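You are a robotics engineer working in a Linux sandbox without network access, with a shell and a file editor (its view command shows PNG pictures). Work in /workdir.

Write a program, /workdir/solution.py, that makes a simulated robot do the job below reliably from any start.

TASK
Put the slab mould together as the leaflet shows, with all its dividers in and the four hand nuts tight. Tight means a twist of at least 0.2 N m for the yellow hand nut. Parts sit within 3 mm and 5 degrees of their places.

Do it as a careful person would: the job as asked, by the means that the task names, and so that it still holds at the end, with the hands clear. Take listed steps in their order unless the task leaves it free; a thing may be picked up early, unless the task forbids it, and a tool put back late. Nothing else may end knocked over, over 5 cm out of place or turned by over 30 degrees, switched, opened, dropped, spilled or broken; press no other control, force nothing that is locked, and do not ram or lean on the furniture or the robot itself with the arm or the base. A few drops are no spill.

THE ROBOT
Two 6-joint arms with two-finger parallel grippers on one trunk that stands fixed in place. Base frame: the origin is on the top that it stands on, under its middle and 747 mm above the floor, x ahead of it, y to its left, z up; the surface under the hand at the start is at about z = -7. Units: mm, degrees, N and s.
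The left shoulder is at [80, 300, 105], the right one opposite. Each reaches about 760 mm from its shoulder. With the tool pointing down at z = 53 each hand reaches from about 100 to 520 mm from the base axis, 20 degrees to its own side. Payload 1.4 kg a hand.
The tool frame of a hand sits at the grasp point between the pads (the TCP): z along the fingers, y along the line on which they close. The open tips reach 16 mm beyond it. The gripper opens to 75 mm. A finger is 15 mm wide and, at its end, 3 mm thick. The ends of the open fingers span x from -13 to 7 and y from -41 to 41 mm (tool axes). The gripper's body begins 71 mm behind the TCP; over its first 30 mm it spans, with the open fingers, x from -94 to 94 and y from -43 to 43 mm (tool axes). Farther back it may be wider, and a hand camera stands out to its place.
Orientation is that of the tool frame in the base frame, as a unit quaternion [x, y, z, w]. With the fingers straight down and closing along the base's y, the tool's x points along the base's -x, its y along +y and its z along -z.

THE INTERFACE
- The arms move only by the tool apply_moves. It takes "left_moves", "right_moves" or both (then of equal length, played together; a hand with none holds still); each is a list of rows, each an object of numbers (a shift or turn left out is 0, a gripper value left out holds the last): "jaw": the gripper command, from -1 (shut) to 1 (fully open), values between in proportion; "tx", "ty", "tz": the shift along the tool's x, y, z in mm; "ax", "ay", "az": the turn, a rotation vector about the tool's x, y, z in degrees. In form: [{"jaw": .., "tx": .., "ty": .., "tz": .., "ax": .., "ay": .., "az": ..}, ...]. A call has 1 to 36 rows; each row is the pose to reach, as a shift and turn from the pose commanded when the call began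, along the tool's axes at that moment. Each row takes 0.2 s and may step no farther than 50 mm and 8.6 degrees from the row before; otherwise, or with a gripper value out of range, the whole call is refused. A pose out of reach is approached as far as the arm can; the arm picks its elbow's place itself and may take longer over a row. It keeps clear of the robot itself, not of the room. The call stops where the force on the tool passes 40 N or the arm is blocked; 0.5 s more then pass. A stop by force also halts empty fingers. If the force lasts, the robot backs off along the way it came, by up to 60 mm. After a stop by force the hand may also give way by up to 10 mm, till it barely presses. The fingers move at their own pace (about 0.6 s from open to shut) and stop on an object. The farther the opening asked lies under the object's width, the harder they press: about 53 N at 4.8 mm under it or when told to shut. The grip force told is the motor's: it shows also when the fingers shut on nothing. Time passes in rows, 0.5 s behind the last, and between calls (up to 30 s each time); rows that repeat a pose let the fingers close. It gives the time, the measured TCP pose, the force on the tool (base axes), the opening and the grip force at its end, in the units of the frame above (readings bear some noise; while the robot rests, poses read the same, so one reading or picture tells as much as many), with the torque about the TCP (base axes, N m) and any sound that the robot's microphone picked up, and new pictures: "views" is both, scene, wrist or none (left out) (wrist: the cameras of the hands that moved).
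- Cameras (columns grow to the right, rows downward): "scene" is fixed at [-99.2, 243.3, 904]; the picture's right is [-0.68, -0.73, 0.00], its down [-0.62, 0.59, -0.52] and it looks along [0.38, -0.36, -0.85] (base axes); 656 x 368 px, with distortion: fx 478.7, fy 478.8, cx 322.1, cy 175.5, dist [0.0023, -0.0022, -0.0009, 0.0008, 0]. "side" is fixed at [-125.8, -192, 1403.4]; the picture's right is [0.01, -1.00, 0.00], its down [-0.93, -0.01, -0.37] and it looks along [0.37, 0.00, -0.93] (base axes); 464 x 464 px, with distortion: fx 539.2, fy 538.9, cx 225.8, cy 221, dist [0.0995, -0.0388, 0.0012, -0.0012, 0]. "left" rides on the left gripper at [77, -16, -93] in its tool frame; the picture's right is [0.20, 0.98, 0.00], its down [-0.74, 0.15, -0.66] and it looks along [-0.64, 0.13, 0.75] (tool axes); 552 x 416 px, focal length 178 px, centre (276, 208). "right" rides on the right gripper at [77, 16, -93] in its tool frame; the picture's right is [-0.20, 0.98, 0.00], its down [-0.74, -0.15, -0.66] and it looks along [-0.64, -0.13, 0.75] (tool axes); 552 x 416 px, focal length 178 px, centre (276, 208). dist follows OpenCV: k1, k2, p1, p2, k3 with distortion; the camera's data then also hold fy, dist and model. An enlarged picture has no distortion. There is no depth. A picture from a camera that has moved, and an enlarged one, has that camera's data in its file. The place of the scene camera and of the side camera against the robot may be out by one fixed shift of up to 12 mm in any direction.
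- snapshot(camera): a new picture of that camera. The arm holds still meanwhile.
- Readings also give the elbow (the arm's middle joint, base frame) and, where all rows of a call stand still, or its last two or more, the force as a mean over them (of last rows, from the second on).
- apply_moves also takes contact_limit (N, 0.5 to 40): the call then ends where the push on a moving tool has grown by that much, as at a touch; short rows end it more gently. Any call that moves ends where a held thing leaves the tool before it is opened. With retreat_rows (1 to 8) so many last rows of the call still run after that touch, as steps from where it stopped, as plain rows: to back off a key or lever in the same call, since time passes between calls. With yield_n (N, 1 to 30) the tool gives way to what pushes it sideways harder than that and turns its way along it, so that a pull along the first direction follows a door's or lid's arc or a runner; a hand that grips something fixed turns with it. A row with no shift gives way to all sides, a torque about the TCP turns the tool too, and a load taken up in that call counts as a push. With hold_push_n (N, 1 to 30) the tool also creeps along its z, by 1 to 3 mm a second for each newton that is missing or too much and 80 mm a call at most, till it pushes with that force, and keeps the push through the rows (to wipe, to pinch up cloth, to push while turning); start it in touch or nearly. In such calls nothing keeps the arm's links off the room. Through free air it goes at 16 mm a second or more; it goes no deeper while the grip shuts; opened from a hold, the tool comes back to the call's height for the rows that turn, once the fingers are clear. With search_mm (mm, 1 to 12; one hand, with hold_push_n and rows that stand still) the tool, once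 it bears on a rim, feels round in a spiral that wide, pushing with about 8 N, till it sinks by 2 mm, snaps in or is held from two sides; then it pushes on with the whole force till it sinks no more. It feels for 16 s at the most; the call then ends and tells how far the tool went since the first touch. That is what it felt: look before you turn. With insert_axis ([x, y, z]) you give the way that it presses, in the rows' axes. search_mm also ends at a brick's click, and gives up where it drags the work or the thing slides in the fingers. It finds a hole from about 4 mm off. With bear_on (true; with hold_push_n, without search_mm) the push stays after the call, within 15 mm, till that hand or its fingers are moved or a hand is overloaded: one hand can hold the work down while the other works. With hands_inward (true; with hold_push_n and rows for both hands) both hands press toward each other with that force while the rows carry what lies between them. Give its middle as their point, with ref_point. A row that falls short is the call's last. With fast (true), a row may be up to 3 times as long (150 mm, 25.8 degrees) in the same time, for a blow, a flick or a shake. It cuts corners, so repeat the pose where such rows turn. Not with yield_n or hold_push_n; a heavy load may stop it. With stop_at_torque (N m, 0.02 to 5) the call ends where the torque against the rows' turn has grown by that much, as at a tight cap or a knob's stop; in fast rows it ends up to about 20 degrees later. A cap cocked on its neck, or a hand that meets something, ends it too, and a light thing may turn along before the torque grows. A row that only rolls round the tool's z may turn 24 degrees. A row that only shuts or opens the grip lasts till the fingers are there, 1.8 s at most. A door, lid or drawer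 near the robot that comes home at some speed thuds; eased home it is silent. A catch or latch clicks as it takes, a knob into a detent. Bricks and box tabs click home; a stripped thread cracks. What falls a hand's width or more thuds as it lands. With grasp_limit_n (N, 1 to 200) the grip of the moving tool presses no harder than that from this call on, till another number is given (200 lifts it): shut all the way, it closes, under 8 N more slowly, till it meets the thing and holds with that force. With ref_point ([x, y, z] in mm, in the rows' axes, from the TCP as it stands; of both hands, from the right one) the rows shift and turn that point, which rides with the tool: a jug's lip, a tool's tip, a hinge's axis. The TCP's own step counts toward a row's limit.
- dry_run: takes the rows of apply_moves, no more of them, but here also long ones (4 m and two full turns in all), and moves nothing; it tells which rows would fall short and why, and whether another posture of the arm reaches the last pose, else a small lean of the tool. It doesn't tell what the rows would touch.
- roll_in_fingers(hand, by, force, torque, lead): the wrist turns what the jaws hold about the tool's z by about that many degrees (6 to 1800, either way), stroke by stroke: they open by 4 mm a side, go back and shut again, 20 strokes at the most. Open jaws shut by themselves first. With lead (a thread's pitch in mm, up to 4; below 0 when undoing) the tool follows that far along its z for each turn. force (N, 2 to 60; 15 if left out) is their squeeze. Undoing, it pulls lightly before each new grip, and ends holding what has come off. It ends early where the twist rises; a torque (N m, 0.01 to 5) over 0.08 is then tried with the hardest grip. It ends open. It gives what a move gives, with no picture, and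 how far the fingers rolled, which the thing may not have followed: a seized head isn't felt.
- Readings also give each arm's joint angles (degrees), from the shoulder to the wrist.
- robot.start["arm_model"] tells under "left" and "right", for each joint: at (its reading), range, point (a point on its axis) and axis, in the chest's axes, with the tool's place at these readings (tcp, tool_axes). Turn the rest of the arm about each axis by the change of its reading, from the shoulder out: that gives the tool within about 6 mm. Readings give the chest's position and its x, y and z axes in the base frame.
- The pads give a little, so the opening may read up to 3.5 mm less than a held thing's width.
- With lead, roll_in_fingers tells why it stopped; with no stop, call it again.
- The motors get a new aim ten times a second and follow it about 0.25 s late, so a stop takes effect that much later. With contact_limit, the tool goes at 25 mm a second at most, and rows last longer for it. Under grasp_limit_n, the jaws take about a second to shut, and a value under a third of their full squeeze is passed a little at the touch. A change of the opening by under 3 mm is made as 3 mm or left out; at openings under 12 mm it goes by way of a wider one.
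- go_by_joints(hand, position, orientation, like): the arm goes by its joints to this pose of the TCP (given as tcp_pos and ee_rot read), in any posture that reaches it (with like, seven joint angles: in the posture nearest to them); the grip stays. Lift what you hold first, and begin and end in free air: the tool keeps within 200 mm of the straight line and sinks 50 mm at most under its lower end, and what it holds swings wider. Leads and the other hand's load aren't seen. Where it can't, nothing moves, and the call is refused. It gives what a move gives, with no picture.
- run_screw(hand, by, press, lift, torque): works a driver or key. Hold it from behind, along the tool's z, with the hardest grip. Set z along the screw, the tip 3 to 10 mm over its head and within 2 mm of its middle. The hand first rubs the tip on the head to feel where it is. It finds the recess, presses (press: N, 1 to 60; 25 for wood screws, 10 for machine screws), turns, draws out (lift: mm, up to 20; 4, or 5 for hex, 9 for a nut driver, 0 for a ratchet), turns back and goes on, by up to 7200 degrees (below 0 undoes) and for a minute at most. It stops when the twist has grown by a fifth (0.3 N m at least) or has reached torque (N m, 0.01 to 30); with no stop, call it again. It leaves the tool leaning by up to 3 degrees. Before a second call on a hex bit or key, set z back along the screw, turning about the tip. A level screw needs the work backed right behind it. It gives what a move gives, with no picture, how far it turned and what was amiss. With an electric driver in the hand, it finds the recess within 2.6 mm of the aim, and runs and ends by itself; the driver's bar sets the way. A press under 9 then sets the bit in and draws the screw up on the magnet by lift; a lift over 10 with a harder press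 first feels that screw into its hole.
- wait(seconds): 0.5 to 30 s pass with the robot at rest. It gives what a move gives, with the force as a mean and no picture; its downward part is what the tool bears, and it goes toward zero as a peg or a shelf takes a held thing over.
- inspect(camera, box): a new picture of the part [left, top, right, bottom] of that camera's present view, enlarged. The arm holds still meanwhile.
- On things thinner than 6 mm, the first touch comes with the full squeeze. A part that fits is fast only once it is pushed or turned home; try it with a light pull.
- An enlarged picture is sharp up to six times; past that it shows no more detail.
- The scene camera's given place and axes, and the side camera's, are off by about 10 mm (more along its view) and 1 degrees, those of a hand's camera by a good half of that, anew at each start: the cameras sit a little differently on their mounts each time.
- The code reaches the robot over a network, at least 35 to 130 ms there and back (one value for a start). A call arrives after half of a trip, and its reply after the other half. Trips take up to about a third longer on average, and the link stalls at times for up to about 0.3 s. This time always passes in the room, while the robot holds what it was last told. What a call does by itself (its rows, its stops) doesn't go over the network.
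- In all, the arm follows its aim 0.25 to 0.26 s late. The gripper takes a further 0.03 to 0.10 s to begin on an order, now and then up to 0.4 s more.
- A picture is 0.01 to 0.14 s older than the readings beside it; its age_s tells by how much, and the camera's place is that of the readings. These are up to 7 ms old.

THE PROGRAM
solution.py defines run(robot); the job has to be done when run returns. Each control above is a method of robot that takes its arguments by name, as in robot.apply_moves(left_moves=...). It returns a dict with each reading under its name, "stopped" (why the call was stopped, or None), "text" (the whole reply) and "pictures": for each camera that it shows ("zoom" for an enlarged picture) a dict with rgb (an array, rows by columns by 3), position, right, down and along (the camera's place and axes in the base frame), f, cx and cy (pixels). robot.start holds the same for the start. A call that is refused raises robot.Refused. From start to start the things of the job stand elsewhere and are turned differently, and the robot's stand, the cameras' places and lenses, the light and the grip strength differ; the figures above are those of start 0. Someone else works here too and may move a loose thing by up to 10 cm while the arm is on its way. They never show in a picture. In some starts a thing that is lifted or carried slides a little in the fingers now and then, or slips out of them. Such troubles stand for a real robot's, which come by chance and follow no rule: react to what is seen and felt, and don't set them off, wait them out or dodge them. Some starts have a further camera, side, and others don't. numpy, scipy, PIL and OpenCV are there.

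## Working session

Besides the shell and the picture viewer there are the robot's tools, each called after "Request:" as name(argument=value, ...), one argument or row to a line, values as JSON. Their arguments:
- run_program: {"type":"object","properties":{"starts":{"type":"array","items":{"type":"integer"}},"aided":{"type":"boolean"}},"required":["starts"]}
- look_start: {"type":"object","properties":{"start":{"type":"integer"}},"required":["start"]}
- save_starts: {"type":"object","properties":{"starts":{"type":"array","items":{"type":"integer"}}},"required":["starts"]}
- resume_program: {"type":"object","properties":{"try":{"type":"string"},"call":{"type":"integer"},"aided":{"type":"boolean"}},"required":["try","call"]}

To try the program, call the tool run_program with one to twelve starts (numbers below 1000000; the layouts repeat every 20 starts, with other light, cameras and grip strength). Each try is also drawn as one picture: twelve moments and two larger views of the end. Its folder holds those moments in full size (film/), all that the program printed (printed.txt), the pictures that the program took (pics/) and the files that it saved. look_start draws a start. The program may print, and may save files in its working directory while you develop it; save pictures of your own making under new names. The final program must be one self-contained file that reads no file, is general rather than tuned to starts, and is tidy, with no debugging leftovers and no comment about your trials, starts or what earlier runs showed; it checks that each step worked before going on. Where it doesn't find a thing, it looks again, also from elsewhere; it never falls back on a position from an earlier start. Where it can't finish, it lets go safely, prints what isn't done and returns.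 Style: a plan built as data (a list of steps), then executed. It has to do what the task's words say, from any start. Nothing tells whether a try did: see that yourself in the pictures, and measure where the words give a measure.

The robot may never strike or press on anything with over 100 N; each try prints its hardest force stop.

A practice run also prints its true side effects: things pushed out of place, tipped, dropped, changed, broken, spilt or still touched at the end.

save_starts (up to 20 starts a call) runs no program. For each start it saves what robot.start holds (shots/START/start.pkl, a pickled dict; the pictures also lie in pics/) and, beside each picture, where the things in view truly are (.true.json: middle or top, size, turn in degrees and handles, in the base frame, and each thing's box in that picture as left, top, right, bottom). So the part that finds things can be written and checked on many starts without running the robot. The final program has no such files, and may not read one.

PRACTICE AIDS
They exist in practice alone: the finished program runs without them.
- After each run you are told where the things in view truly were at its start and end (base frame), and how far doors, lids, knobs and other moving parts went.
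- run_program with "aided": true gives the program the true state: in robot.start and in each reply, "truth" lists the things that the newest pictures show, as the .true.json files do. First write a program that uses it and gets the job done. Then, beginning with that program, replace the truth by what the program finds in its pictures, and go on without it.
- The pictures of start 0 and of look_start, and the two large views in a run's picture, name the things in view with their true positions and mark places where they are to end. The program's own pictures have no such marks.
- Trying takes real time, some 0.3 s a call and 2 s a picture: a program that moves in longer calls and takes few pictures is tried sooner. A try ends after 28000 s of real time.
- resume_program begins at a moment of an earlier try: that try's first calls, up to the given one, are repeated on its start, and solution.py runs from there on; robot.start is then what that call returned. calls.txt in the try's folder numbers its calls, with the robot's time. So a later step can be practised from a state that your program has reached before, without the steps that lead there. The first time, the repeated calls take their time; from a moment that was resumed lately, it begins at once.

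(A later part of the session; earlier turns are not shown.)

```bash
cd /workdir && cat src/h_bench.py src/g_plan.py
```

```text
# ---------------------------------------------------------------- what is known of the bench

PARKED = np.array([-60.0, -20, 108, 85, 90, -100])
SURVEY = [*([heading, -22, 112, 85, 90, 0] for heading in (-75, -25, 25, 75)),
          *([heading, 22, 68, 85, 90, 0] for heading in (70, 42, 14, -14, -42, -70))]
LEAFLET_SLOPE, LEAFLET_TOP = 1.7, 260.0
HERE = np.eye(4)


class Bench:
    def __init__(self, robot):
        self.link = Link(robot)
        self.arms = [Arm(self.link, name) for name in SIDES]
        self.plate = None
        self.seated = {}
        self.loose = []
        self.rack_slots = []
        self.ground = self.bare = None
        self.camera_shifts = {}
        self.hold = None

    def mould(self):
        """The plate and what has been seated on it, in the mould's frame."""
        return [Body(PLATE, HERE), *self.seated.values()]

    def bodies(self, without=None):
        return [*(Body(b.shape, self.plate @ b.pose) for b in self.mould()), Body(STUD_SET, self.plate),
                *(part for part in self.loose if part is not without)]

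    def relief(self, without=None):
        return Relief(self.ground, self.bodies(without))

    def free_seats(self, kind):
        return [i for i in range(len(kind.seats)) if (kind.name, i) not in self.seated]

    def travel(self, arm, goal, load=None, carried_part=None):
        """Takes an arm to a posture, with the other arm out of its way."""
        for other in self.arms:
            if other is not arm and goal is not PARKED:
                self.park(other)
        way = route(arm, arm.aimed_joints(), goal, self.relief(carried_part), max(arm.jaw, arm.opening()), load)
        if not way:
            raise Trouble(f"no clear way for the {arm.name} arm")
        arm.swing(*way)

    def park(self, arm):
        q = arm.aimed_joints()
        if np.abs(q - PARKED).max() < 2:
            return
        if self.ground is None or arm.tool()[2, 3] > CRUISE + 25:
            arm.swing(np.r_[q[0], -10, 100, 85, 90, q[5]], PARKED)
        else:
            self.travel(arm, PARKED)

    def learn(self):
        """Finds the plate and learns from it how each arm's readings err."""
        for arm in self.arms:
            self.park(arm)
        for heading in (-110, -20, None):
            self.plate = find_plate(self.link)
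            if self.plate is not None:
                break
            if heading is None:
                raise Trouble("the base plate is not to be seen")
            for arm in self.arms:
                arm.swing(np.r_[heading, PARKED[1:]])
        for arm in self.arms:
            arm.forget()
            learn_arm(arm, self.plate)
            self.park(arm)

    def survey(self, aside=0.0):
        """Looks the whole table over with both hands' cameras."""
        views = []
        for arm in self.arms:
            self.park(arm)
        for arm in self.arms:
            arm.jaw = 14.0
            for posture in SURVEY:
                arm.swing(np.add(posture, (aside, 0, 0, 0, 0, 0)))
                views += arm.look(AHEAD)
            self.park(arm)
        self.locate_mould(views)
        self.read_survey(views)

    def locate_mould(self, views):
        for look in (lambda: self.plate, lambda: find_plate(self.link)):
            guess = look()
            if guess is None:
                continue
            guess = guess @ turn(z=180 * (abs(wrap(yaw_of(guess) - yaw_of(self.plate))) > 90))
            near = best_views(views, Body(PLATE, guess), 4)
            fits = [fit_pose([view], self.mould(), guess, resting_cov(view, guess, 4, 1.5)) for view in near]
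            best = max(fits, key=lambda fit: fit.count)
            if best.support > 0.6:
                fit = fit_pose(near, self.mould(), standing(best.pose, 0), spread(2, 2, 1, 0.3, 0.3, 1), search=0)
                note("! mould at", best.support, fit.support, untwist(inv(self.plate) @ fit.pose))
                self.plate = standing(fit.pose, 0)
                return
        raise Trouble("the mould is not to be seen")

    def read_survey(self, views):
        top = top_view(views, 4.0)
        x, y, _ = np.moveaxis(apply(inv(find_leaflet(top, self.plate)), TABLE.points(0)), -1, 0)
        leaflet = (x > -2) & (np.abs(y) < LEAFLET_HALF + 2)
        self.loose = []
        for kind in KINDS.values():
            if self.free_seats(kind):
                self.loose += find_parts(views, kind, ~leaflet, self.bodies())[:len(self.free_seats(kind))]
        self.rack_slots = self.rack_slots or [part.pose for part in self.loose if part.shape.high[1] < 3]
        racks = find_racks(top * ~leaflet[..., None], self.plate, self.loose)
        self.ground = np.maximum(RACK_TOP * racks, leaflet * np.minimum(LEAFLET_SLOPE * (x + 4), LEAFLET_TOP))
        self.ground = self.ground.astype(np.float32)
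        feet = [apply(arm.root(arm.errors), arm_root(arm.side))[:2] for arm in self.arms]
        self.ground[norm(TABLE.xy - np.mean(feet, 0) + (60, 0), axis=2) < 75] = LEAFLET_TOP
        self.bare = (coloured(top, "white") & (np.abs(top.max(2) - 1) < 0.45)).astype(np.uint8)
        for foot in feet:
            self.bare[(np.abs(TABLE.xy - foot) < (55, 125)).all(2)] = 0
        for part in self.loose:
            if part.pose[2, 3] == 0:
                TABLE.paint(self.bare, apply(part.pose, corners(part.shape, 12)), 1)

    def onlookers(self, arm, plate, screens):
        """Close views from the fixed cameras and the other hand, placed so that the mould shows at this pose."""
        other, = (a for a in self.arms if a is not arm)
        scope = apply(self.plate, np.r_[corners(PLATE), corners(STUD_SET) + (0, 0, 50)])
        views = []
        for camera in (*self.link.fixed_cameras, other.name):
            wide = other.look()[0] if camera == other.name else self.link.view(camera)
            box = box_round(wide, scope, 6)
            if (box[2:] - box[:2]).min() < 20:
                continue
            if camera == other.name:
                view, = screened([other.view(box)], other.bodies()[:2])
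                cov = resting_cov(view, self.plate, 2, 0.5)
            else:
                view = self.link.view(camera, box)
                view.screens = other.bodies()
                view.pose = self.camera_shifts.get(camera, HERE) @ view.pose
                doubt = 0.3 if camera in self.camera_shifts else 1.0
                cov = carried(inv(self.plate) @ view.pose, spread(12, 12, 18, 1, 1, 1) * doubt ** 2)
            hidden, = screened([view], [*arm.bodies(), *screens, Body(STUD_SET, self.plate)])
            fit = fit_pose([hidden], self.mould(), self.plate, cov)
            note("mould:" + camera, [hidden], self.mould(), fit, untwist(inv(self.plate) @ fit.pose))
            if fit.support > 0.5 and fit.count > 200:
                self.camera_shifts[camera] = self.plate @ inv(fit.pose) @ self.camera_shifts.get(camera, HERE)
                view.pose = plate @ inv(fit.pose) @ view.pose
                views += screened([view], arm.bodies())
        return views

    def stops(self, part, relief):
        """Places where a part may be put down to be grasped anew."""
        shape = part.shape
        if shape.high[1] < 3:
            return [T @ turn(z=yaw) for T in self.rack_slots for yaw in (0, 180)
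                    if not any(norm(p.pose[:2, 3] - T[:2, 3]) < 20 for p in self.loose if p is not part)]
        turns = range(0, 360, 60 if shape is NUT else 15)
        rim = box_points([[*np.c_[shape.low - 12, shape.high + 12][:2], (0, 0)]] * np.ones(1), 9)
        free = (relief.wide == 0) & (cv2.morphologyEx(self.bare, cv2.MORPH_CLOSE, disc(16)) > 0)
        cells = TABLE.xy[::15, ::15][free[::15, ::15] & (np.abs(TABLE.xy[::15, ::15, 0] - 330) < 220)]
        places = [shift(*xy) @ turn(z=yaw_of(self.plate) + yaw) for xy in cells for yaw in turns]
        places = [T for T in places if TABLE.at(free, apply(T, rim)).all()]
        for x, y, yaw in itertools.product((-40, 0, 40), (-30, 0, 30), turns):
            T = self.plate @ shift(x, y, PLATE_TOP) @ turn(z=yaw)
            if TABLE.at(relief.wide, apply(T, rim)).max() < PLATE_TOP + 1:
                places.append(T)
        return places

    def choose(self, kind):
        """The part to fetch next and its first hop, chosen so that the parts left over still reach their seats."""
        parts, seats = [p for p in self.loose if p.kind is kind], self.free_seats(kind)
        if not parts:
            raise Trouble(f"no loose {kind.name} is to be seen")
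        yaws = range(0, 360, 15 if kind.shape is NUT else kind.period)
        goals = {seat: [(self.plate @ kind.seats[seat] @ turn(z=yaw), seat) for yaw in yaws] for seat in seats}
        movers = {part: Mover(self.arms, kind, self.relief(part)) for part in parts}
        direct = {(part, seat): movers[part].plan(part.pose, goals[seat]) for part in parts for seat in seats}
        pairs = min((list(zip(parts, order)) for order in itertools.permutations(seats, len(parts))),
                    key=lambda pairs: sum(min(direct[pair][0], 30) for pair in pairs))
        part, seat = min(pairs, key=lambda pair: direct[pair][0])
        if direct[part, seat][1]:
            return part, direct[part, seat][1]
        for part in parts:
            _, hops = movers[part].plan(part.pose, sum(goals.values(), []), self.stops(part, movers[part].relief))
            if hops:
                return part, hops
        raise Trouble(f"no way was found to bring a {kind.name} to its seat")


# ---------------------------------------------------------------- choosing grasps and ways

CRUISE = STUD_TOP + 16
Hop = namedtuple("Hop", "arm grasp goal seat")


def box_points(boxes, spacing):
    """Points all over the faces of boxes."""
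    points = []
    for box in boxes:
        lines = [np.linspace(a, b, int((b - a) / spacing) + 2) for a, b in box]
        grid = np.stack(np.meshgrid(*lines, indexing="ij"), -1).reshape(-1, 3)
        points.append(grid[((grid == box[:, 0]) | (grid == box[:, 1])).any(1)])
    return np.concatenate(points)


def hull_points(shape, spacing=7.0):
    return box_points([np.c_[shape.low, shape.high]], spacing)


@functools.lru_cache(maxsize=None)
def hand_points(opening, side):
    return box_points(hand_boxes(opening, side), 9.0)


def open_for(kind):
    return 2 * kind.shape.high[1] + 16


def hover_rise(kind):
    """From a grasp up to where the fingertips are well above the part."""
    return shift(z=kind.shape.high[2] - kind.tips + 14)


class Relief:
    """How high things stand on the table, widened by a small, a middling and a large margin."""

    def __init__(self, ground, bodies):
        tops = np.zeros_like(ground)
        blocks = [apply(b.pose, list(itertools.product(*box))) for b in bodies for box in b.shape.boxes]
        for block in sorted(blocks, key=lambda points: points[:, 2].max()):
            TABLE.paint(tops, block, block[:, 2].max())
        self.close, self.near, self.wide = [cv2.dilate(np.maximum(ground, tops), disc(d)) for d in (4, 12, 20)]

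    def admits(self, arm, tool, opening):
        """Whether the hand fits in at this pose."""
        local = hand_points(round(opening), arm.side)
        points = apply(tool, local)
        fingers = local[:, 2] > -48
        floor = np.where(fingers, TABLE.at(self.close, points) + 0.8, TABLE.at(self.near, points) + 5)
        return (points[:, 2] > floor).all() and clear_of_arm(arm, arm.joints_for(tool), points)

    def clearing(self, shape, T):
        """The height at which a part lifted straight up from T is clear of what stands round it."""
        return max(TABLE.at(self.wide, apply(T, hull_points(shape))).max(), T[2, 3]) + 12


def clear_of_arm(arm, q, points):
    """Whether points keep away from the arm's own column and upper arm."""
    shoulder, elbow = arm.bones(q)[:2]
    axis = apply(arm.root(arm.errors), arm_root(arm.side))
    for a, b, radius in ((axis - (0, 0, 100), axis, 64), (shoulder, elbow, 50)):
        share = np.clip((points - a) @ (b - a) / norm(b - a) ** 2, 0, 1)
        if norm(points - a - share[:, None] * (b - a), axis=1).min() < radius:
            return False
    return True


def route(arm, start, goal, relief, opening, load=None):
    """Postures that lead over everything from one posture to another, or None. The load is in the tool's frame."""
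    points = hand_points(round(opening), arm.side)
    points = points if load is None else np.r_[points, load]
    axis = apply(arm.root(arm.errors), arm_root(arm.side))
    ends = []
    for T in arm.tool(np.array([start, goal])):
        x, y, z = apply(T, -HAND) - axis
        heading = np.degrees(np.arctan2(y, x))
        yaw, lean, pitch = Rotation.from_matrix(T[:3, :3]).as_euler("ZXY", degrees=True)
        ends.append([heading, np.hypot(x, y), z, wrap(yaw - heading), wrap(180 - pitch), lean])
    out, up = np.array(list(itertools.product(range(-250, 130, 10), range(-90, 1, 6)))).T
    for height, bulge in ((CRUISE, 0), (CRUISE + 20, -50), (CRUISE + 10, 60), (CRUISE + 30, -120), (CRUISE, 120)):
        vias = []
        for share in np.linspace(0, 1, 7):
            heading, radius, z, yaw, tilt, lean = np.array(ends).T @ (1 - share, share)
            outward = rot((0, 0, heading))[:, 0]
            T = tool_pose(axis + radius * outward + (0, 0, z), heading + yaw, tilt, lean) @ shift(*HAND)
            rise = max(height - apply(T, points)[:, 2].min(), 0)
            near = np.repeat(T[None], len(out), 0)
            near[:, :3, 3] += (out + bulge * np.sin(np.pi * share))[:, None] * outward
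            near[:, 2, 3] += rise + up
            q = arm.joints_for(near)
            vias.append(q[np.argmin(np.abs(out) + 3 * np.abs(up) + 1e4 * (arm.leeway(q) < 0.5))])
        if (arm.leeway(np.array(vias)) < 0.5).any():
            continue
        way = np.array([start, *arm.steps([start, *vias, goal], 12, 4)])
        moved = np.array([apply(T, points) for T in arm.tool(way)])
        room = (moved[..., 2] - TABLE.at(relief.wide, moved)).min(1)
        if room.min() >= min(8, room[0] - 1, room[-1] - 1) and all(
                clear_of_arm(arm, q, p) for q, p in zip(way[2:-1:2], moved[2:-1:2])):
            return [*vias, goal]
    return None


def grasps_of(kind):
    """The tool's poses in the part's frame, each with a cost that prefers upright grasps near the middle."""
    tip = np.array(list(itertools.product((-8, 8), [0], [16])))
    round_part = kind.shape is NUT
    for along, yaw, tilt in itertools.product(kind.holds, range(0, 360, min(kind.period, 180)),
                                              (0, 7, -10, 15, 22, 30, -20) + (37, 43) * round_part):
        T = tool_pose((-along, 0, 0), 0, tilt)
        lowest = min(apply(T, tip)[:, 2].min(), apply(T, hand_points(0, 1))[:, 2].min())
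        cost = (abs(tilt - 4) / 14) ** 2 + abs(along - kind.holds[0]) / 40
        yield turn(z=yaw) @ shift(z=kind.tips - lowest) @ T, cost


class Mover:
    """Plans how parts of one kind get into their seats: by which arm and grasp, and where they are regrasped."""

    REGRASP = 8.0

    def __init__(self, arms, kind, relief):
        self.kind, self.relief = kind, relief
        grasps, costs = map(np.array, zip(*grasps_of(kind)))
        self.arms, self.grasps, self.grasp_costs = arms, grasps, costs

    def lifted(self, T):
        return shift(z=self.relief.clearing(self.kind.shape, T) - T[2, 3]) @ T

    def choice(self, index):
        return self.arms[index // len(self.grasps)], self.grasps[index % len(self.grasps)]

    def leeways(self, places):
        """For each row of places and each arm and grasp, the least leeway of the joints."""
        tools = np.array(places)[:, :, None] @ self.grasps
        return np.concatenate([arm.leeway(arm.joints_for(tools)).min(1) for arm in self.arms], 1)

    def costs(self, places):
        """For each place and each arm and grasp, the cost of handling the part there; infinite if out of reach."""
        leeway = self.leeways([[shift(z=-4) @ T, hover_rise(self.kind) @ T, self.lifted(T)] for T in places])
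        return np.where(leeway > 0.5, np.tile(self.grasp_costs, len(self.arms)) + 6 / np.maximum(leeway, 1), np.inf)

    def first_turn_costs(self, places):
        """A nut has to be given its first turn with the grasp that brings it."""
        enough, ample = [self.leeways([T @ hinge(2, np.linspace(0, -span, 5), (0, 0, 26)) for T in places]) > 2
                         for span in (120, 200)]
        return np.where(ample, 0, np.where(enough, 3, np.inf))

    def plan(self, start, goals, stops=()):
        """The cheapest chain of hops from the start to one of the (pose, seat) goals, with its cost."""
        places = [start, *(T for T, _ in goals), *stops]
        costs = np.concatenate([self.costs(places[i:i + 100]) for i in range(0, len(places), 100)])
        first_stop = 1 + len(goals)
        if self.kind.shape is NUT:
            costs[1:first_stop] += self.first_turn_costs(places[1:first_stop])
        for _ in range(400):
            # to_go[n][place, grasp]: what is left to pay on putting the part there, with n regrasps allowed.
            to_go = [np.full_like(costs, np.inf)]
            to_go[0][1:first_stop] = costs[1:first_stop]
            for _ in range(3 if stops else 0):
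                onward = (costs + to_go[-1].min(0)).min(1, keepdims=True)
                to_go.append(np.r_[to_go[0][:first_stop], (costs + self.REGRASP + onward)[first_stop:]])
            total = (costs[0] + to_go[-1].min(0)).min()
            if total == np.inf:
                break
            chain, here = [], 0
            while not 0 < here < first_stop:
                table = to_go.pop()
                grasp = int((costs[here] + table.min(0)).argmin())
                chain.append((here, grasp, int(table[:, grasp].argmin())))
                here = chain[-1][2]
            blocked = self.first_block(places, chain)
            if blocked is None:
                return total, [Hop(*self.choice(grasp), places[end], goals[end - 1][1] if end < first_stop else None)
                               for _, grasp, end in chain]
            costs[blocked] = np.inf
        return np.inf, None

    def first_block(self, places, chain):
        opening = open_for(self.kind)
        for begin, index, end in chain:
            arm, grasp = self.choice(index)
            for place in (begin, end):
                if not self.relief.admits(arm, places[place] @ grasp, opening):
                    return place, index
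        for begin, index, end in chain:
            arm, grasp = self.choice(index)
            a, b = [arm.joints_for(self.lifted(places[place]) @ grasp) for place in (begin, end)]
            if not route(arm, a, b, self.relief, opening - 16, apply(inv(grasp), hull_points(self.kind.shape))):
                return max(begin, end), index
        return None
```

```bash
cd /workdir && cat src/a_head.py src/d_arm.py
```

```text
"""Put the slab mould together: walls, dividers, clamp bars and hand nuts, in the leaflet's order."""
import contextlib
import copy
import functools
import itertools
from collections import namedtuple

import cv2
import numpy as np
from scipy import ndimage
from scipy.spatial.transform import Rotation

inv = np.linalg.inv
norm = np.linalg.norm


class Trouble(Exception):
    """A step did not work out; the plan may try it again."""


# ---------------------------------------------------------------- rigid motions (mm, degrees)

def rot(vector):
    return cv2.Rodrigues(np.radians(np.asarray(vector, float)))[0]


def rotvec(R):
    return Rotation.from_matrix(R[:3, :3]).as_rotvec(degrees=True)


def pose(R=None, p=(0, 0, 0)):
    T = np.eye(4)
    if R is not None:
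        T[:3, :3] = R
    T[:3, 3] = p
    return T


def shift(x=0.0, y=0.0, z=0.0):
    return pose(p=(x, y, z))


def turn(x=0.0, y=0.0, z=0.0):
    return pose(rot((x, y, z)))


def twist(d):
    return pose(rot(d[3:6]), d[:3])


def untwist(T):
    return np.r_[T[:3, 3], rotvec(T)]


def apply(T, points):
    return np.asarray(points, float) @ T[:3, :3].T + T[:3, 3]


def adjoint(T):
    """Carries a small twist from frame T into the frame in which T is given."""
    A = np.zeros((6, 6))
    A[:3, :3] = A[3:, 3:] = T[:3, :3]
    A[:3, 3:] = np.radians(np.cross(T[:3, 3], T[:3, :3].T).T)
    return A


def spread(*sigmas):
    return np.diag(np.square(np.asarray(sigmas, float)))


def carried(T, cov):
    A = adjoint(T)
    return A @ cov @ A.T


def yaw_of(T):
    return np.degrees(np.arctan2(T[1, 0], T[0, 0]))


def wrap(angle, period=360.0):
    return (angle + period / 2) % period - period / 2


# ---------------------------------------------------------------- the arms

SIDES = {"left": 1, "right": -1}
UPPER_ARM, FOREARM, WRIST, HAND = 264.0, (-60.0, 0.0, 245.0), 74.0, np.array([44.0, 0.0, 166.2])
LINKS = [Shape(None, [box]) for box in ([(-38, 38), (-45, 45), (-40, 300)], [(-95, 30), (-40, 40), (-35, 280)],
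                                        [(-42, 42), (-42, 42), (-35, 115)])]
JOINT_LOW = np.array([-135.0, -45.0, 20.0, -86.0, 8.0, -116.0])
JOINT_HIGH = np.array([135.0, 110.0, 168.0, 86.5, 172.0, 116.0])
# Swings of the joints that die away, so that friction leaves the arm close to its aim.
DITHER = np.outer([0.55, -0.47, 0.39, -0.31, 0.23, -0.15, 0.08, 0.0], [1, 1, -1, 1, 1, 1])
BACKLASH = 0.11
ROW_MM, ROW_DEGREES, MOST_ROWS = 35.0, 8.0, 36
AHEAD = (138, 0, 414, 208)
FINGERTIPS = (172, 110, 380, 267)
TIP_CORNER, TIP_OUTSIDE = (5.0, 0.0, 14.0), 1.5


def hinge(axis, angles, offset=(0, 0, 0)):
    angles = np.radians(angles)
    T = np.zeros(np.shape(angles) + (4, 4))
    a, b = (axis + 1) % 3, (axis + 2) % 3
    T[..., axis, axis] = T[..., 3, 3] = 1
    T[..., a, a] = T[..., b, b] = np.cos(angles)
    T[..., b, a], T[..., a, b] = np.sin(angles), -np.sin(angles)
    T[..., :3, 3] = offset
    return T


def arm_root(side):
    return np.array([60.1, 300.0 * side, 105.1])


def link_frames(side, q):
    """The frames of the shoulder, the elbow, the wrist and the tool."""
    q = np.moveaxis(np.asarray(q, float), -1, 0)
    shoulder = hinge(2, -side * q[0], arm_root(side)) @ hinge(1, q[1], (20, 0, 0))
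    elbow = shoulder @ hinge(1, q[2], (0, 0, UPPER_ARM))
    wrist = elbow @ hinge(1, q[3], FOREARM)
    tool = wrist @ hinge(0, -side * (q[4] - 90), (0, 0, WRIST)) @ hinge(2, -side * q[5]) @ shift(*HAND)
    return shoulder, elbow, wrist, tool


def forward(side, q):
    return link_frames(side, q)[-1]


def backward(side, T):
    """Joint angles for tool poses; not a number where the arm is too short."""
    knuckle = T[..., :3, 3] - T[..., :3, :3] @ HAND - arm_root(side)
    heading = np.degrees(np.arctan2(knuckle[..., 1], knuckle[..., 0]))
    M = hinge(1, -180.0) @ hinge(2, -heading) @ T
    pitch = np.pi + np.arctan2(M[..., 0, 2], M[..., 2, 2])
    out = np.hypot(knuckle[..., 0], knuckle[..., 1]) - 20 - WRIST * np.sin(pitch)
    up = knuckle[..., 2] - WRIST * np.cos(pitch)
    length = norm(FOREARM)
    cosine = (out ** 2 + up ** 2 - UPPER_ARM ** 2 - length ** 2) / (2 * UPPER_ARM * length)
    bend = np.arccos(np.where(np.abs(cosine) <= 1, cosine, np.nan))
    shoulder = np.arctan2(out, up) - np.arctan2(length * np.sin(bend), UPPER_ARM + length * np.cos(bend))
    elbow = bend - np.arctan2(FOREARM[0], FOREARM[2])
    return np.degrees(np.stack([
        -side * np.radians(heading), shoulder, elbow, pitch - shoulder - elbow,
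        np.pi / 2 + side * np.arcsin(np.clip(M[..., 1, 2], -1, 1)),
        -side * np.arctan2(M[..., 1, 0], M[..., 1, 1])], -1))


def sag(q):
    """What the arm's weight adds to the joint angles, unseen by the motors."""
    upper, fore, hand, aside = np.moveaxis(np.sin(np.radians(np.concatenate(
        [np.cumsum(q[..., 1:4], -1) - (0, 13.8, 0), q[..., 4:5] - 90], -1))), -1, 0)
    return np.stack([0 * hand, 0.32 * upper + 0.19 * fore + 0.05 * hand, 0.14 * fore + 0.04 * hand,
                     0.2 * hand + 0.12 * np.tanh(12 * hand), -0.25 * aside - 0.05 * np.tanh(12 * aside), 0 * hand], -1)


def tool_pose(p, yaw=0.0, tilt=0.0, lean=0.0):
    """Fingers down, the camera looking along yaw; tilt swings the tips forward and lean to the left."""
    return hinge(2, yaw, p) @ hinge(0, lean) @ hinge(1, 180.0 - tilt)


def between(A, B, share):
    return pose(A[:3, :3] @ rot(share * rotvec(A[:3, :3].T @ B[:3, :3])), A[:3, 3] + share * (B[:3, 3] - A[:3, 3]))


class Link:
    """The robot, with its newest readings."""

    def __init__(self, robot):
        self.robot = robot
        self.readings = dict(robot.start)
        self.fixed_cameras = [c for c in ("scene", "side") if c in robot.start["pictures"]]

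    def act(self, control, **arguments):
        try:
            reply = getattr(self.robot, control)(**arguments)
        except self.robot.Refused as refusal:
            raise Trouble(f"the robot refused a move: {refusal}") from None
        self.readings.update(reply)
        return reply

    def view(self, camera, box=None):
        if box is None:
            return View(self.robot.snapshot(camera=camera)["pictures"][camera])
        return View(self.robot.inspect(camera=camera, box=[int(b) for b in box])["pictures"]["zoom"])


class Arm:
    """One arm, with a model of how its readings err that is learnt from what its camera sees.

    The errors are a twist of the arm's root, an offset for each joint and a twist of the camera's mount.
    """

    PRIOR = np.array([30, 30, 15, 1.2, 1.2, 2, 2, 2, 2, 5, 5, 5, 8, 8, 10, 0.6, 0.6, 0.6])

    def __init__(self, link, name):
        self.link, self.name, self.side = link, name, SIDES[name]
        self.aim = self.read_pose()
        self.jaw = 75.0
        self.trim = np.zeros(6)
        self.given_mount = inv(self.aim) @ link.view(name).pose
        self.forget()

    def forget(self):
        self.errors = np.zeros(18)
        self.errors_cov = spread(*self.PRIOR)
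        self.sightings = []
        self.tips = []
        self.cast = np.ones(3)
        self.calibrate()

    def read(self, what):
        return np.array(self.link.readings[f"{self.name}_{what}"], float)

    def read_pose(self):
        return pose(Rotation.from_quat(self.read("ee_rot")).as_matrix(), self.read("tcp_pos"))

    def state(self):
        """The joint readings less the first joint's backlash, and what the tool's finer reading adds to them."""
        q = np.delete(self.read("joint angles"), 2)
        finer = self.read("tcp_pos") - forward(self.side, q)[:3, 3]
        q[0] -= np.clip(0.7 * (backward(self.side, self.aim)[0] - q[0]), -BACKLASH, BACKLASH)
        return np.r_[q, finer]

    def opening(self):
        return float(self.read("grip_width"))

    def model(self, state, errors):
        q = state[..., :6] + errors[6:12]
        T = forward(self.side, q + sag(q))
        if state.shape[-1] > 6:
            T[..., :3, 3] += state[..., 6:]
        return self.root(errors) @ T

    def root(self, errors):
        at = shift(*arm_root(self.side))
        return at @ twist(errors[:6]) @ inv(at)

    def mount(self, errors=None):
        return self.given_mount @ twist((self.errors if errors is None else errors)[12:])

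    def tool(self, q=None):
        """Where the tool truly is, now or at these joint readings."""
        return self.model(self.state() if q is None else np.asarray(q, float), self.errors)

    def bones(self, q):
        frames = link_frames(self.side, q + self.errors[6:12])
        return np.stack([(self.root(self.errors) @ f)[..., :3, 3] for f in frames], -2)

    def bodies(self):
        """Blocks that stand for the arm where it is now."""
        frames = link_frames(self.side, self.state()[:6] + self.errors[6:12])
        return [*(Body(shape, self.root(self.errors) @ frame) for shape, frame in zip(LINKS, frames)),
                Body(Shape(None, hand_boxes(self.opening(), self.side) + (-1, 1)), self.tool())]

    def joints_for(self, T):
        q = backward(self.side, inv(self.root(self.errors)) @ T)
        return q - sag(q) - self.errors[6:12]

    def leeway(self, q):
        """Degrees to the nearest end of a joint's range; below zero where there is no such posture."""
        return np.nan_to_num(np.minimum(q - JOINT_LOW, JOINT_HIGH - q).min(-1), nan=-99.0)

    def aimed_joints(self):
        q = backward(self.side, self.aim)
        return self.state()[:6] if np.isnan(q).any() else q

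    # ---- learning the errors

    def misfit(self, errors):
        usual = backward(self.side, tool_pose((380, 220 * self.side, 90)))
        parts = [errors / self.PRIOR, (self.model(usual, errors) - forward(self.side, usual))[:3, 3] / 20]
        to_camera = inv(self.mount(errors))
        for point, seen in self.tips:
            local = apply(to_camera, point)
            parts.append((local[:2] / local[2] - seen) / 0.0015)
        if self.sightings:
            states, cameras, whiteners = map(np.array, zip(*self.sightings))
            D = inv(cameras) @ self.model(states, errors) @ self.mount(errors)
            gaps = np.c_[D[:, :3, 3], Rotation.from_matrix(D[:, :3, :3]).as_rotvec(degrees=True)]
            parts.append(np.einsum("nij,nj->ni", whiteners, gaps).ravel())
        return np.concatenate(parts)

    def calibrate(self):
        for _ in range(5):
            r = self.misfit(self.errors)
            J = np.array([self.misfit(self.errors + 0.01 * e) - r for e in np.eye(18)]).T / 0.01
            weight = np.ones(len(r))
            if len(self.sightings) > 3:
                sizes = np.square(r[-6 * len(self.sightings):].reshape(-1, 6)).sum(1)
                weight[-6 * len(self.sightings):] = np.repeat(1 / (1 + sizes / 25), 6)
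            self.errors_cov = inv(J.T @ (J * weight[:, None]))
            self.errors = self.errors - self.errors_cov @ J.T @ (weight * r)

    def play(self):
        """How far backlash leaves the camera from where the model puts it, in the camera's frame."""
        return carried(inv(self.mount()), spread(0.45, 0.45, 0.45, 0.15, 0.15, 0.15))

    def camera_slopes(self, state):
        def camera(errors):
            return self.model(state, errors) @ self.mount(errors)

        back = inv(camera(self.errors))
        return np.array([untwist(back @ camera(self.errors + 0.01 * e)) for e in np.eye(18)]).T / 0.01

    def camera_cov(self, state):
        J = self.camera_slopes(state)
        return J @ self.errors_cov @ J.T + self.play()

    def add_sighting(self, state, camera, cov):
        self.sightings.append((state, camera, np.linalg.cholesky(inv(cov + self.play())).T))
        self.calibrate()

    def sight_fingertips(self):
        """Learns the camera's place on the hand from the dark fingertips, seen against wood."""
        view = self.view(FINGERTIPS)
        view.pose = self.mount()
        opening = self.opening()
        points = [np.add(TIP_CORNER, (0, s * (opening / 2 + TIP_OUTSIDE), 0)) for s in (-1, 1)]
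        red = cv2.GaussianBlur(view.rgb[..., 0], (0, 0), 1.0)
        warm = red - cv2.GaussianBlur(view.rgb[..., 2], (0, 0), 1.0)
        dark = (red < 0.62 * np.percentile(red, 80)) & (warm < 0.45 * np.percentile(warm, 80))
        labels, _ = ndimage.label(ndimage.binary_opening(dark, iterations=2))
        found = []
        for point in points:
            expected = view.project(point)
            onward = view.project(point + (0, 0, 1)) - expected
            near = np.argwhere(labels > 0)[:, ::-1]
            near = near[norm(near - expected, axis=1) < 85]
            if len(near) < 300:
                return False
            names = labels[near[:, 1], near[:, 0]]
            finger = near[names == np.bincount(names).argmax()]
            reach = finger @ onward / norm(onward)
            found.append(finger[reach > reach.max() - 3].mean(0))
        span, expected = found[1] - found[0], view.project(points[1]) - view.project(points[0])
        if abs(norm(span) / norm(expected) - 1) > 0.15 or span @ expected < 0.999 * norm(span) * norm(expected):
            return False
        self.tips += [(point, (pixel - view.centre) / view.f) for point, pixel in zip(points, found)]
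        self.calibrate()
        return True

    # ---- looking

    def view(self, box=None):
        """A picture of the hand's camera, placed in the room."""
        view = self.link.view(self.name, box)
        view.state, view.opening = self.state(), self.opening()
        view.rgb /= self.cast
        self.place_view(view)
        return view

    def look(self, *boxes):
        return [self.view(box) for box in (None, *boxes)]

    def place_view(self, view, camera=None):
        view.pose = self.tool(view.state) @ self.mount() if camera is None else camera
        view.cov = self.camera_cov(view.state)
        margin = 1.0 if self.tips else 9.0
        fingers = Shape(None, hand_boxes(view.opening, self.side)[:-1] + (-margin, margin))
        view.screens = [Body(fingers, view.pose @ inv(self.mount()))]

    # ---- moving

    def send(self, aims, **options):
        """Plays poses, given as the robot reads them, one to a row. Tells why it stopped early, if it did."""
        for first in range(0, len(aims), MOST_ROWS):
            batch = aims[first:first + MOST_ROWS]
            rows = [dict(zip(("tx", "ty", "tz", "ax", "ay", "az"), untwist(inv(self.aim) @ T).tolist()),
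                         jaw=self.jaw / 37.5 - 1) for T in batch]
            reply = self.link.act("apply_moves", **{f"{self.name}_moves": rows}, **options)
            self.aim = batch[-1]
            if reply["stopped"] or "out of reach" in reply["text"]:
                self.aim = self.read_pose()
                return reply["stopped"] or "out of reach"
        return None

    def steps(self, postures, mm=ROW_MM, degrees=ROW_DEGREES):
        """Postures, a row apart, along straight lines in joint space through the given ones."""
        way = []
        for a, b in zip(postures, postures[1:]):
            fine = forward(self.side, np.linspace(a, b, 21))
            moves = inv(fine[:-1]) @ fine[1:]
            angles = np.degrees(Rotation.from_matrix(moves[:, :3, :3]).magnitude())
            count = int(20 * max(norm(moves[:, :3, 3], axis=1).max() / mm, angles.max() / degrees)) + 1
            way += list(np.linspace(a, b, count + 1)[1:])
        return np.array(way)

    def follow(self, postures, **options):
        postures = np.array(postures)
        if (self.leeway(postures) < -3).any():
            raise Trouble(f"the {self.name} arm can't reach there")
        stop = self.send(forward(self.side, np.clip(postures, JOINT_LOW - 1, JOINT_HIGH + 1)), **options)
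        if stop:
            raise Trouble(stop)

    def swing(self, *postures):
        self.trim = np.zeros(6)
        way = self.steps([self.aimed_joints(), *postures])
        self.follow([*np.clip(way, JOINT_LOW, JOINT_HIGH), way[-1]])

    def line(self, *goals, mm=12.0):
        """Postures that take the aim along straight lines through true tool poses."""
        way, start = [], self.tool(self.aimed_joints() - self.trim)
        for goal in goals:
            step = untwist(inv(start) @ goal)
            count = int(max(norm(step[:3]) / mm, norm(step[3:]) / 6.0)) + 1
            way += [between(start, goal, (i + 1) / count) for i in range(count)]
            start = goal
        return self.joints_for(np.array(way)) + self.trim

    def slide(self, *goals, mm=12.0):
        self.follow(self.line(*goals, mm=mm))

    def settle(self, goal, within=0.6, tries=3):
        """Brings the tool itself to a pose, trimming the aim against its load. Gives the distance left."""
        for attempt in range(tries):
            way = self.line(goal, mm=8)
            self.follow([*way, *(way[-1] + DITHER)])
            self.trim += (self.joints_for(goal) - self.joints_for(self.tool())) * (0.8 if attempt == 0 else 0.5)
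            self.trim = np.clip(self.trim, -2, 2)
            off = untwist(inv(goal) @ self.tool())
            if norm(off) < within:
                break
        return norm(off)

    def relax(self):
        """Takes the aim back to where the tool is, so that it presses on nothing."""
        here = self.tool()
        self.trim = np.zeros(6)
        self.slide(here)
        return here

    def back_off(self, height):
        """Frees the fingers and raises the hand, drawing it in or tilting it where the arm can't go straight up."""
        here = self.relax()
        if self.jaw < self.opening() - 2:
            self.grip(min(self.opening() + 10, 75))
        q = np.clip(self.aimed_joints(), JOINT_LOW, JOINT_HIGH)
        way = []
        for rise in np.arange(8, height - here[2, 3] + 8, 8):
            higher = self.joints_for(shift(z=rise) @ here)
            q = np.clip(q - (0, 1, 0, 0, 0, 0) if np.isnan(higher).any() else higher, JOINT_LOW, JOINT_HIGH)
            way.append(q)
        if way:
            self.swing(*way)

    def grip(self, opening, force=200):
        self.jaw = float(opening)
        self.send([self.aim] * 2, grasp_limit_n=force)
        return self.opening()

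    def twist_on(self, place):
        """The torque, in N m, with which a thing resists being turned clockwise about its z axis."""
        axis = self.read_pose() @ inv(self.tool()) @ place
        lever = (self.read("tcp_pos") - axis[:3, 3]) / 1000
        return float((self.read("moment") + np.cross(lever, self.read("wrist_force"))) @ axis[:3, 2])
```

```bash
cd /workdir && cat src/b_shapes.py dev/rec.py dev/m2.py dev/sh.py dev/fake.py; ls runs | tail -12; ls runs/018_start41 | head -40
```

```text
# ---------------------------------------------------------------- the parts

class Shape:
    """A union of boxes, with sample points along its convex edges.

    Each sample has a point, a tangent and the normals of the two faces that meet there.
    A shape without a material only hides things and stands in the way.
    """

    def __init__(self, material, boxes, holes=(), step=4.0):
        self.material = material
        self.boxes = np.sort(np.array(boxes, float), axis=2)
        self.low, self.high = self.boxes[:, :, 0].min(0), self.boxes[:, :, 1].max(0)
        samples = list(self._box_edges(step)) if material else []
        for x, y, z, radius in holes:
            for a in np.radians(np.arange(0, 360, 22.5)):
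                out = np.array([np.cos(a), np.sin(a), 0])
                samples.append(((x, y, z) + radius * out, (-out[1], out[0], 0), (0, 0, 1), -out))
        self.samples = np.array(samples, float)

    def _box_edges(self, step):
        cuts = [np.unique(self.boxes[:, a].round(6)) for a in range(3)]
        cells = np.stack(np.meshgrid(*[(c[1:] + c[:-1]) / 2 for c in cuts], indexing="ij"), -1)[..., None, :]
        solid = np.pad(((cells > self.boxes[:, :, 0]) & (cells < self.boxes[:, :, 1])).all(-1).any(-1), 1)
        axes = np.eye(3)
        for a, b, c in ((0, 1, 2), (1, 2, 0), (2, 0, 1)):
            turned = solid.transpose(a, b, c)
            for i, j, k in np.ndindex(len(cuts[a]) - 1, len(cuts[b]), len(cuts[c])):
                around = turned[i + 1, j:j + 2, k:k + 2]
                if around.sum() != 1:
                    continue
                u, v = np.argwhere(around)[0]
                start, end = cuts[a][i:i + 2]
                count = max(2, round((end - start) / step))
                for t in np.linspace(start, end, count + 2)[1:-1]:
                    point = t * axes[a] + cuts[b][j] * axes[b] + cuts[c][k] * axes[c]
                    yield point, axes[a], (1 - 2 * u) * axes[b], (1 - 2 * v) * axes[c]

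    def hides(self, eye, points):
        """Which of the points lie behind this shape, seen from the eye (all in its own frame)."""
        ray = points - eye
        ray = 1 / np.where(np.abs(ray) < 1e-9, 1e-9, ray)

        def crossed(low, high, rays):
            a, b = (low - eye) * rays, (high - eye) * rays
            enter, leave = np.minimum(a, b).max(-1), np.maximum(a, b).min(-1)
            return (enter < leave) & (enter < 1) & (leave > 0)

        hit = crossed(self.low, self.high, ray)
        if len(self.boxes) > 1:
            hit[hit] = crossed(self.boxes[:, :, 0], self.boxes[:, :, 1], ray[hit, None]).any(1)
        return hit


def strip(material, length, thickness, height, cuts=(), holes=(), step=4.0):
    """A bar along x, standing on z = 0. A cut (middle, width, y span, z span) says what is left at +-middle."""
    whole = [(-thickness / 2, thickness / 2), (0, height)]
    boxes, x = [], -length / 2
    for middle, width, *left in sorted((s * c[0], *c[1:]) for c in cuts for s in (1, -1)):
        boxes += [[(x, middle - width / 2), *whole], [(middle - width / 2, middle + width / 2), *left]]
        x = middle + width / 2
    return Shape(material, boxes + [[(x, length / 2), *whole]], holes, step)


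# Heights are counted from the table; the mould's frame has x along its long walls.
PLATE_TOP, GROOVE_FLOOR, STUD_TOP, RACK_FLOOR, RACK_TOP = 20.0, 12.0, 81.0, 8.0, 24.0
WALL_TOP = GROOVE_FLOOR + 48
BAR_TOP = WALL_TOP + 12
LEAFLET_HALF = 215.0
STUDS = [(x, y) for x in (139, -139) for y in (86.5, -86.5)]


def plate_shape():
    top = (GROOVE_FLOOR, PLATE_TOP)
    boxes = [[(-162, 162), (-106, 106), (3, GROOVE_FLOOR)], [(-107.5, 107.5), (-78.5, 78.5), top]]
    for s in (1, -1):
        boxes += [[(s * 123.5, s * 151.5), (-78.5, 78.5), top], [(s * 151.5, s * 162), (-94.5, 94.5), top],
                  [(-162, 162), (s * 94.5, s * 106), top]]
    return Shape("wood", boxes)


def nut_shape():
    """A six-lobed knob with a lobe on its x axis."""
    shape = Shape("yellow", [[(-10.5, 10.5), (-4, 4), (0, 13)], [(-7.8, 7.8), (-10.5, 10.5), (0, 13)]], [(0, 0, 13, 3.2)])
    a = np.radians(np.arange(0, 360, 5))
    rim = (12.7 + 1.22 * np.cos(6 * a))[:, None] * np.c_[np.cos(a), np.sin(a), 0 * a]
    along = np.roll(rim, -1, 0) - np.roll(rim, 1, 0)
    along /= norm(along, axis=1, keepdims=True)
    up = np.tile((0.0, 0.0, 1.0), (len(a), 1))
    out = np.cross(along, up)
    shape.samples = np.concatenate([shape.samples[-16:], np.stack([rim + 13 * up, along, up, out], 1),
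                                    np.stack([rim + 3 * up, along, -up, out], 1)[::2]])
    shape.low, shape.high = np.array([-13.7, -12.5, 0]), np.array([13.7, 12.5, 13])
    return shape


def hand_boxes(opening, side):
    """The fingers, the gripper's body and its camera, in the tool's frame."""
    boxes = [[(-94, 12), (-46, 46), (-101, -63)], [(-78, -10), (-34, 34), (-200, -101)]]
    for s in (1, -1):
        for back, thickness, span in ((-14, 4, (2, 16)), (-24, 6, (-10, 2)), (-33, 11, (-22, -10)),
                                      (-42, 16, (-34, -22)), (-54, 22, (-48, -34)), (-80, 23, (-71, -48))):
            boxes.append([(back, 8.5), sorted((s * opening / 2, s * (opening / 2 + thickness))), span])
    return np.array(boxes + [[(68, 96), (-16 * side - 16, -16 * side + 16), (-112, -80)]], float)


PLATE = plate_shape()
STUD_SET = Shape(None, [[(x - 3.3, x + 3.3), (y - 3.3, y + 3.3), (GROOVE_FLOOR, STUD_TOP)] for x, y in STUDS])
LONG_WALL = strip("white", 302, 15, 48, [(x, w, (-7.5, 3.5), (0, 48)) for x, w in ((22, 5), (66, 5), (115.5, 16))],
                  [(x, 0, 48, 3.8) for x in (139, -139)])
SHORT_WALL = strip("white", 164, 15, 48, [(27, 5, (-7.5, 3.5), (0, 48))], step=3)
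LONG_DIVIDER = strip("teal", 222, 4, 40, [(x, 5, (-2, 2), (0, 19.5)) for x in (22, 66)], step=3)
SHORT_DIVIDER = strip("pink", 164, 4, 40, [(27, 5, (-2, 2), (20.5, 40))], step=3)
CLAMP_BAR = strip("rust", 302, 22, 12, holes=[(x, 0, 12, 3.8) for x in (139, -139)])
NUT = nut_shape()

# seats: where such parts belong in the mould; entry: the height at which they begin to go in;
# levels: what they may stand on while loose; period: the turn after which they look the same;
# holds: where along them the fingers may take them; tips: how high above their foot the fingertips then are.
Kind = namedtuple("Kind", "name shape seats entry levels period holds tips")
KINDS = {kind.name: kind for kind in (
    Kind("long wall", LONG_WALL, [turn(z=a) @ shift(0, -86.5, GROOVE_FLOOR) for a in (0, 180)],
         STUD_TOP, (0, RACK_FLOOR), 360, (0, 44, -44), 25),
    Kind("short wall", SHORT_WALL, [turn(z=a) @ shift(0, -115.5, GROOVE_FLOOR) for a in (90, -90)],
         WALL_TOP, (0, RACK_FLOOR), 360, (0, 45), 25),
    Kind("long divider", LONG_DIVIDER, [shift(0, y, PLATE_TOP) for y in (27, -27)],
         WALL_TOP, (RACK_FLOOR,), 180, (0, 44, -44), 21),
    Kind("short divider", SHORT_DIVIDER, [shift(x, 0, PLATE_TOP) @ turn(z=90) for x in (22, -22, 66, -66)],
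         WALL_TOP, (RACK_FLOOR,), 180, (2, -3, -50), 22),
    Kind("clamp bar", CLAMP_BAR, [shift(0, y, WALL_TOP) for y in (86.5, -86.5)],
         STUD_TOP, (0,), 180, (0, 35, -35, 70, -70), 1.5),
    Kind("hand nut", NUT, [shift(x, y, BAR_TOP) for x, y in STUDS], STUD_TOP, (0,), 60, (0,), 1.5),
)}

# ======== DEV ONLY ========
import pickle as _pk, time as _time, traceback as _tb
np.set_printoptions(suppress=True,precision=2,linewidth=170)
class Rec:
    def __init__(s,robot):
        s.robot=robot;s.start=robot.start;s.Refused=robot.Refused;s.log=[];s.t0=_time.time()
        s.first=s.strip(robot.start)
    def strip(s,r):
        o=dict(r)
        if r.get('pictures'):o['pictures']={c:{k:v for k,v in p.items() if k!='rgb'} for c,p in r['pictures'].items()}
        return o
    def __getattr__(s,name):
        def f(**k):
            try:r=getattr(s.robot,name)(**k)
            except s.robot.Refused as e:
                s.log.append((name,k,{'refused':str(e)}));print('#',len(s.log),'REFUSED',e);raise
            s.log.append((name,k,s.strip(r)))
            if name not in('snapshot','inspect'):
                ex=[l for l in r['text'].split('\n') if not l.startswith(('left_','right_','chest','time','truth','head')) and 'joints allow' not in l]
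                if ex:note('#',r.get('time'),ex)
            return r
        return f
    def save(s):
        _pk.dump((s.first,s.log),open('log.pkl','wb'));_pk.dump(FITS,open('fits.pkl','wb'));print('real s',round(_time.time()-s.t0),'cpu',round(_time.process_time()),'calls',len(s.log))
def run(robot):
    global REC
    REC=Rec(robot)
    try: dev_main(REC)
    except Exception: print(_tb.format_exc()[-330:]);LOGF.write('0 trace '+_tb.format_exc().replace('\n',' | ')+'\n');LOGF.flush()
    finally: REC.save()
_View_init=View.__init__
def _vi(s,p):_View_init(s,p);s.call=len(REC.log)-1
View.__init__=_vi
def _shape(sh):
    for k in ('PLATE','STUD_SET','LONG_WALL','SHORT_WALL','LONG_DIVIDER','SHORT_DIVIDER','CLAMP_BAR','NUT'):
        if globals()[k] is sh:return k
    return sh.boxes
def note(*a):
    o=[];imgs=B=None
    for x in a:
        if isinstance(x,Fit):o.append(f'sup {x.support:.2f} n {x.count}'+(f' sd {np.sqrt(np.diag(x.cov))}' if not a[0].startswith('mould') else ''));FITS.append((len(REC.log),a[0],x.pose,imgs,B))
        elif isinstance(x,list) and x and isinstance(x[0],View):imgs=[(v.call,v.pose,[(_shape(s.shape),s.pose) for s in v.screens]) for v in x]
        elif isinstance(x,list) and x and isinstance(x[0],Body):B=[(_shape(s.shape),s.pose) for s in x]
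        else:o.append(str(np.round(x,2)) if isinstance(x,(float,np.ndarray)) else str(x))
    LOGF.write(' '.join([str(len(REC.log)),*o]).replace('\n','')+'\n');LOGF.flush()
LOGF=open('notes.txt','w')
FITS=[]
def dump(b,tag):
    if b.ground is None:return
    d=dict(camera_shifts=b.camera_shifts,fixed=b.link.fixed_cameras,plate=b.plate,seated={k:v.pose for k,v in b.seated.items()},loose=[(p.kind.name,p.pose) for p in b.loose],rack_slots=b.rack_slots,ground=b.ground.astype(np.float16),bare=b.bare,
      arms=[{k:v for k,v in a.__dict__.items() if k!='link'} for a in b.arms])
    import gzip;_pk.dump(d,gzip.open(f'state_{len(REC.log)}.gz','wb'));_pk.dump(FITS,open('fits.pkl','wb'));note('=== STATE',tag,b.link.readings['time'])
def restore(robot,path):
    import gzip;d=_pk.load(gzip.open(path));b=Bench.__new__(Bench);b.link=Link.__new__(Link);b.link.robot=robot;b.link.readings=dict(robot.start);b.link.fixed_cameras=d.get('fixed',['scene']);b.arms=[]
    b.link.act('wait',seconds=.5)
    for x in d['arms']:a=Arm.__new__(Arm);a.__dict__.update(x);a.link=b.link;a.cast=x['cast'] if 'cast' in x else np.median(x['greys'],0);b.arms.append(a)
    b.plate=d['plate'];b.seated={k:Body(KINDS[k[0]].shape,v) for k,v in d['seated'].items()};b.loose=[Part(KINDS[n],p) for n,p in d['loose']]
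    b.rack_slots=d['rack_slots'];b.ground=d['ground'].astype(np.float32);b.bare=d['bare'];b.doubtful=False;b.camera_shifts=d.get('camera_shifts',{});b.hold=None;return b
def dev_main(robot):
    if 'STATE' not in globals():return real_run(robot)
    b=restore(robot,STATE)
    for step in PLAN[2+len(b.seated):]:
        if not carry_out(b,step):break
exec(open('/workdir/dev/u.py').read())
# sh.py RUN name:call[:viewidx,..] ...
R=Replay(sys.argv[1]);F=pickle.load(open(R.dir+'/fits.pkl','rb'));ims=[]
def body(s,p):return Body(globals()[s] if isinstance(s,str) else Shape(None,s),p)
def fit_at(name,n):
    f=[f for f in F if f[0]==n and f[1].startswith(name)][-1];V=[]
    for call,P,sc in f[3]:
        v=View(list(R.get(call)['pictures'].values())[0]);v.pose=P;v.screens=[body(*s) for s in sc];V.append(v)
    return V,[body(*b) for b in f[4]],f[2]
if len(sys.argv)>2:
  for a in sys.argv[2:]:
    name,n,*sel=a.split(':');V,B,X=fit_at(name,int(n))
    ims+=[draw(v,B,X,txt=a) for j,v in enumerate(V) if not sel or str(j) in sel[0]]
  mont(ims,3 if len(ims)>4 or len(ims)==3 else 2)
# dry run of the logic with an ideal fake robot and fake vision: fake.py STATE
import sys,os;os.makedirs('/workdir/tmp/f',exist_ok=True);STATE=os.path.abspath(sys.argv[1]);os.chdir('/workdir/tmp/f')
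exec(compile(open('/workdir/solution.py').read(),'/workdir/solution.py','exec'))
import gzip;D=_pk.load(gzip.open(STATE))
class Fake:
    class Refused(Exception):pass
    def __init__(s):s.T={a['name']:a['aim'] for a in D['arms']};s.w=dict(left=30,right=30);s.n=0;s.t=0;s.start=s.r()
    def r(s,stop=None):
        o=dict(stopped=stop,text='',time=s.t)
        for n,T in s.T.items():o.update({n+'_tcp_pos':T[:3,3],n+'_ee_rot':Rotation.from_matrix(T[:3,:3]).as_quat(),n+'_joint angles':np.insert(backward(SIDES[n],T),2,0),n+'_grip_width':s.w[n],n+'_wrist_force':np.zeros(3),n+'_moment':[0,0,.5]})
        return o
    def wait(s,**k):return s.r()
    def apply_moves(s,**k):
        for n in SIDES:
            P=np.eye(4);rows=k.get(n+'_moves',[]);f=3 if k.get('fast') else 1
            for r in rows:
                Q=twist([r[a] for a in ('tx','ty','tz','ax','ay','az')]);d=untwist(inv(P)@Q);assert norm(d[:3])<50*f and norm(d[3:])<8.6*f,d;P=Q
                s.w[n]=(r['jaw']+1)*37.5 or (2*B.hold.part.shape.high[1] if B.hold else 25);s.t+=.2
            s.T[n]=s.T[n]@P
        if 'stop_at_torque' in k:s.n+=1
        return s.r('torque' if 'stop_at_torque' in k and s.n%5==0 else None)
def sight(bench,arm,shape,guess,doubt):
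    T=guess(bench.plate).copy()
    if doubt[5,5]>100:T[2,3]=max(BAR_TOP,T[2,3]-2)
    return bench.plate,Fit(T,doubt,1.,99)
_ph=push_home
def push_home(*a):_ph(*a);return True
def see_part(b,a,p):return p.pose
Bench.survey=lambda *a,**k:None
REC=Rec(Fake());B=restore(REC,STATE)
for step in PLAN[2+len(B.seated):]:
    if not carry_out(B,step):break
print('end',step.words,round(REC.robot.t))
017_start50
017_start51
017_start53
017_start59
018_start41
018_start43
018_start47
018_start49
018_start50
018_start51
018_start53
018_start59
calls.txt
film
film.png
fits.pkl
log.pkl
notes.txt
pics
printed.txt
solution.py
state_1005.gz
state_1062.gz
state_1120.gz
state_1162.gz
state_1204.gz
state_140.gz
state_202.gz
state_490.gz
state_551.gz
state_611.gz
state_671.gz
state_729.gz
state_789.gz
state_849.gz
state_908.gz
```

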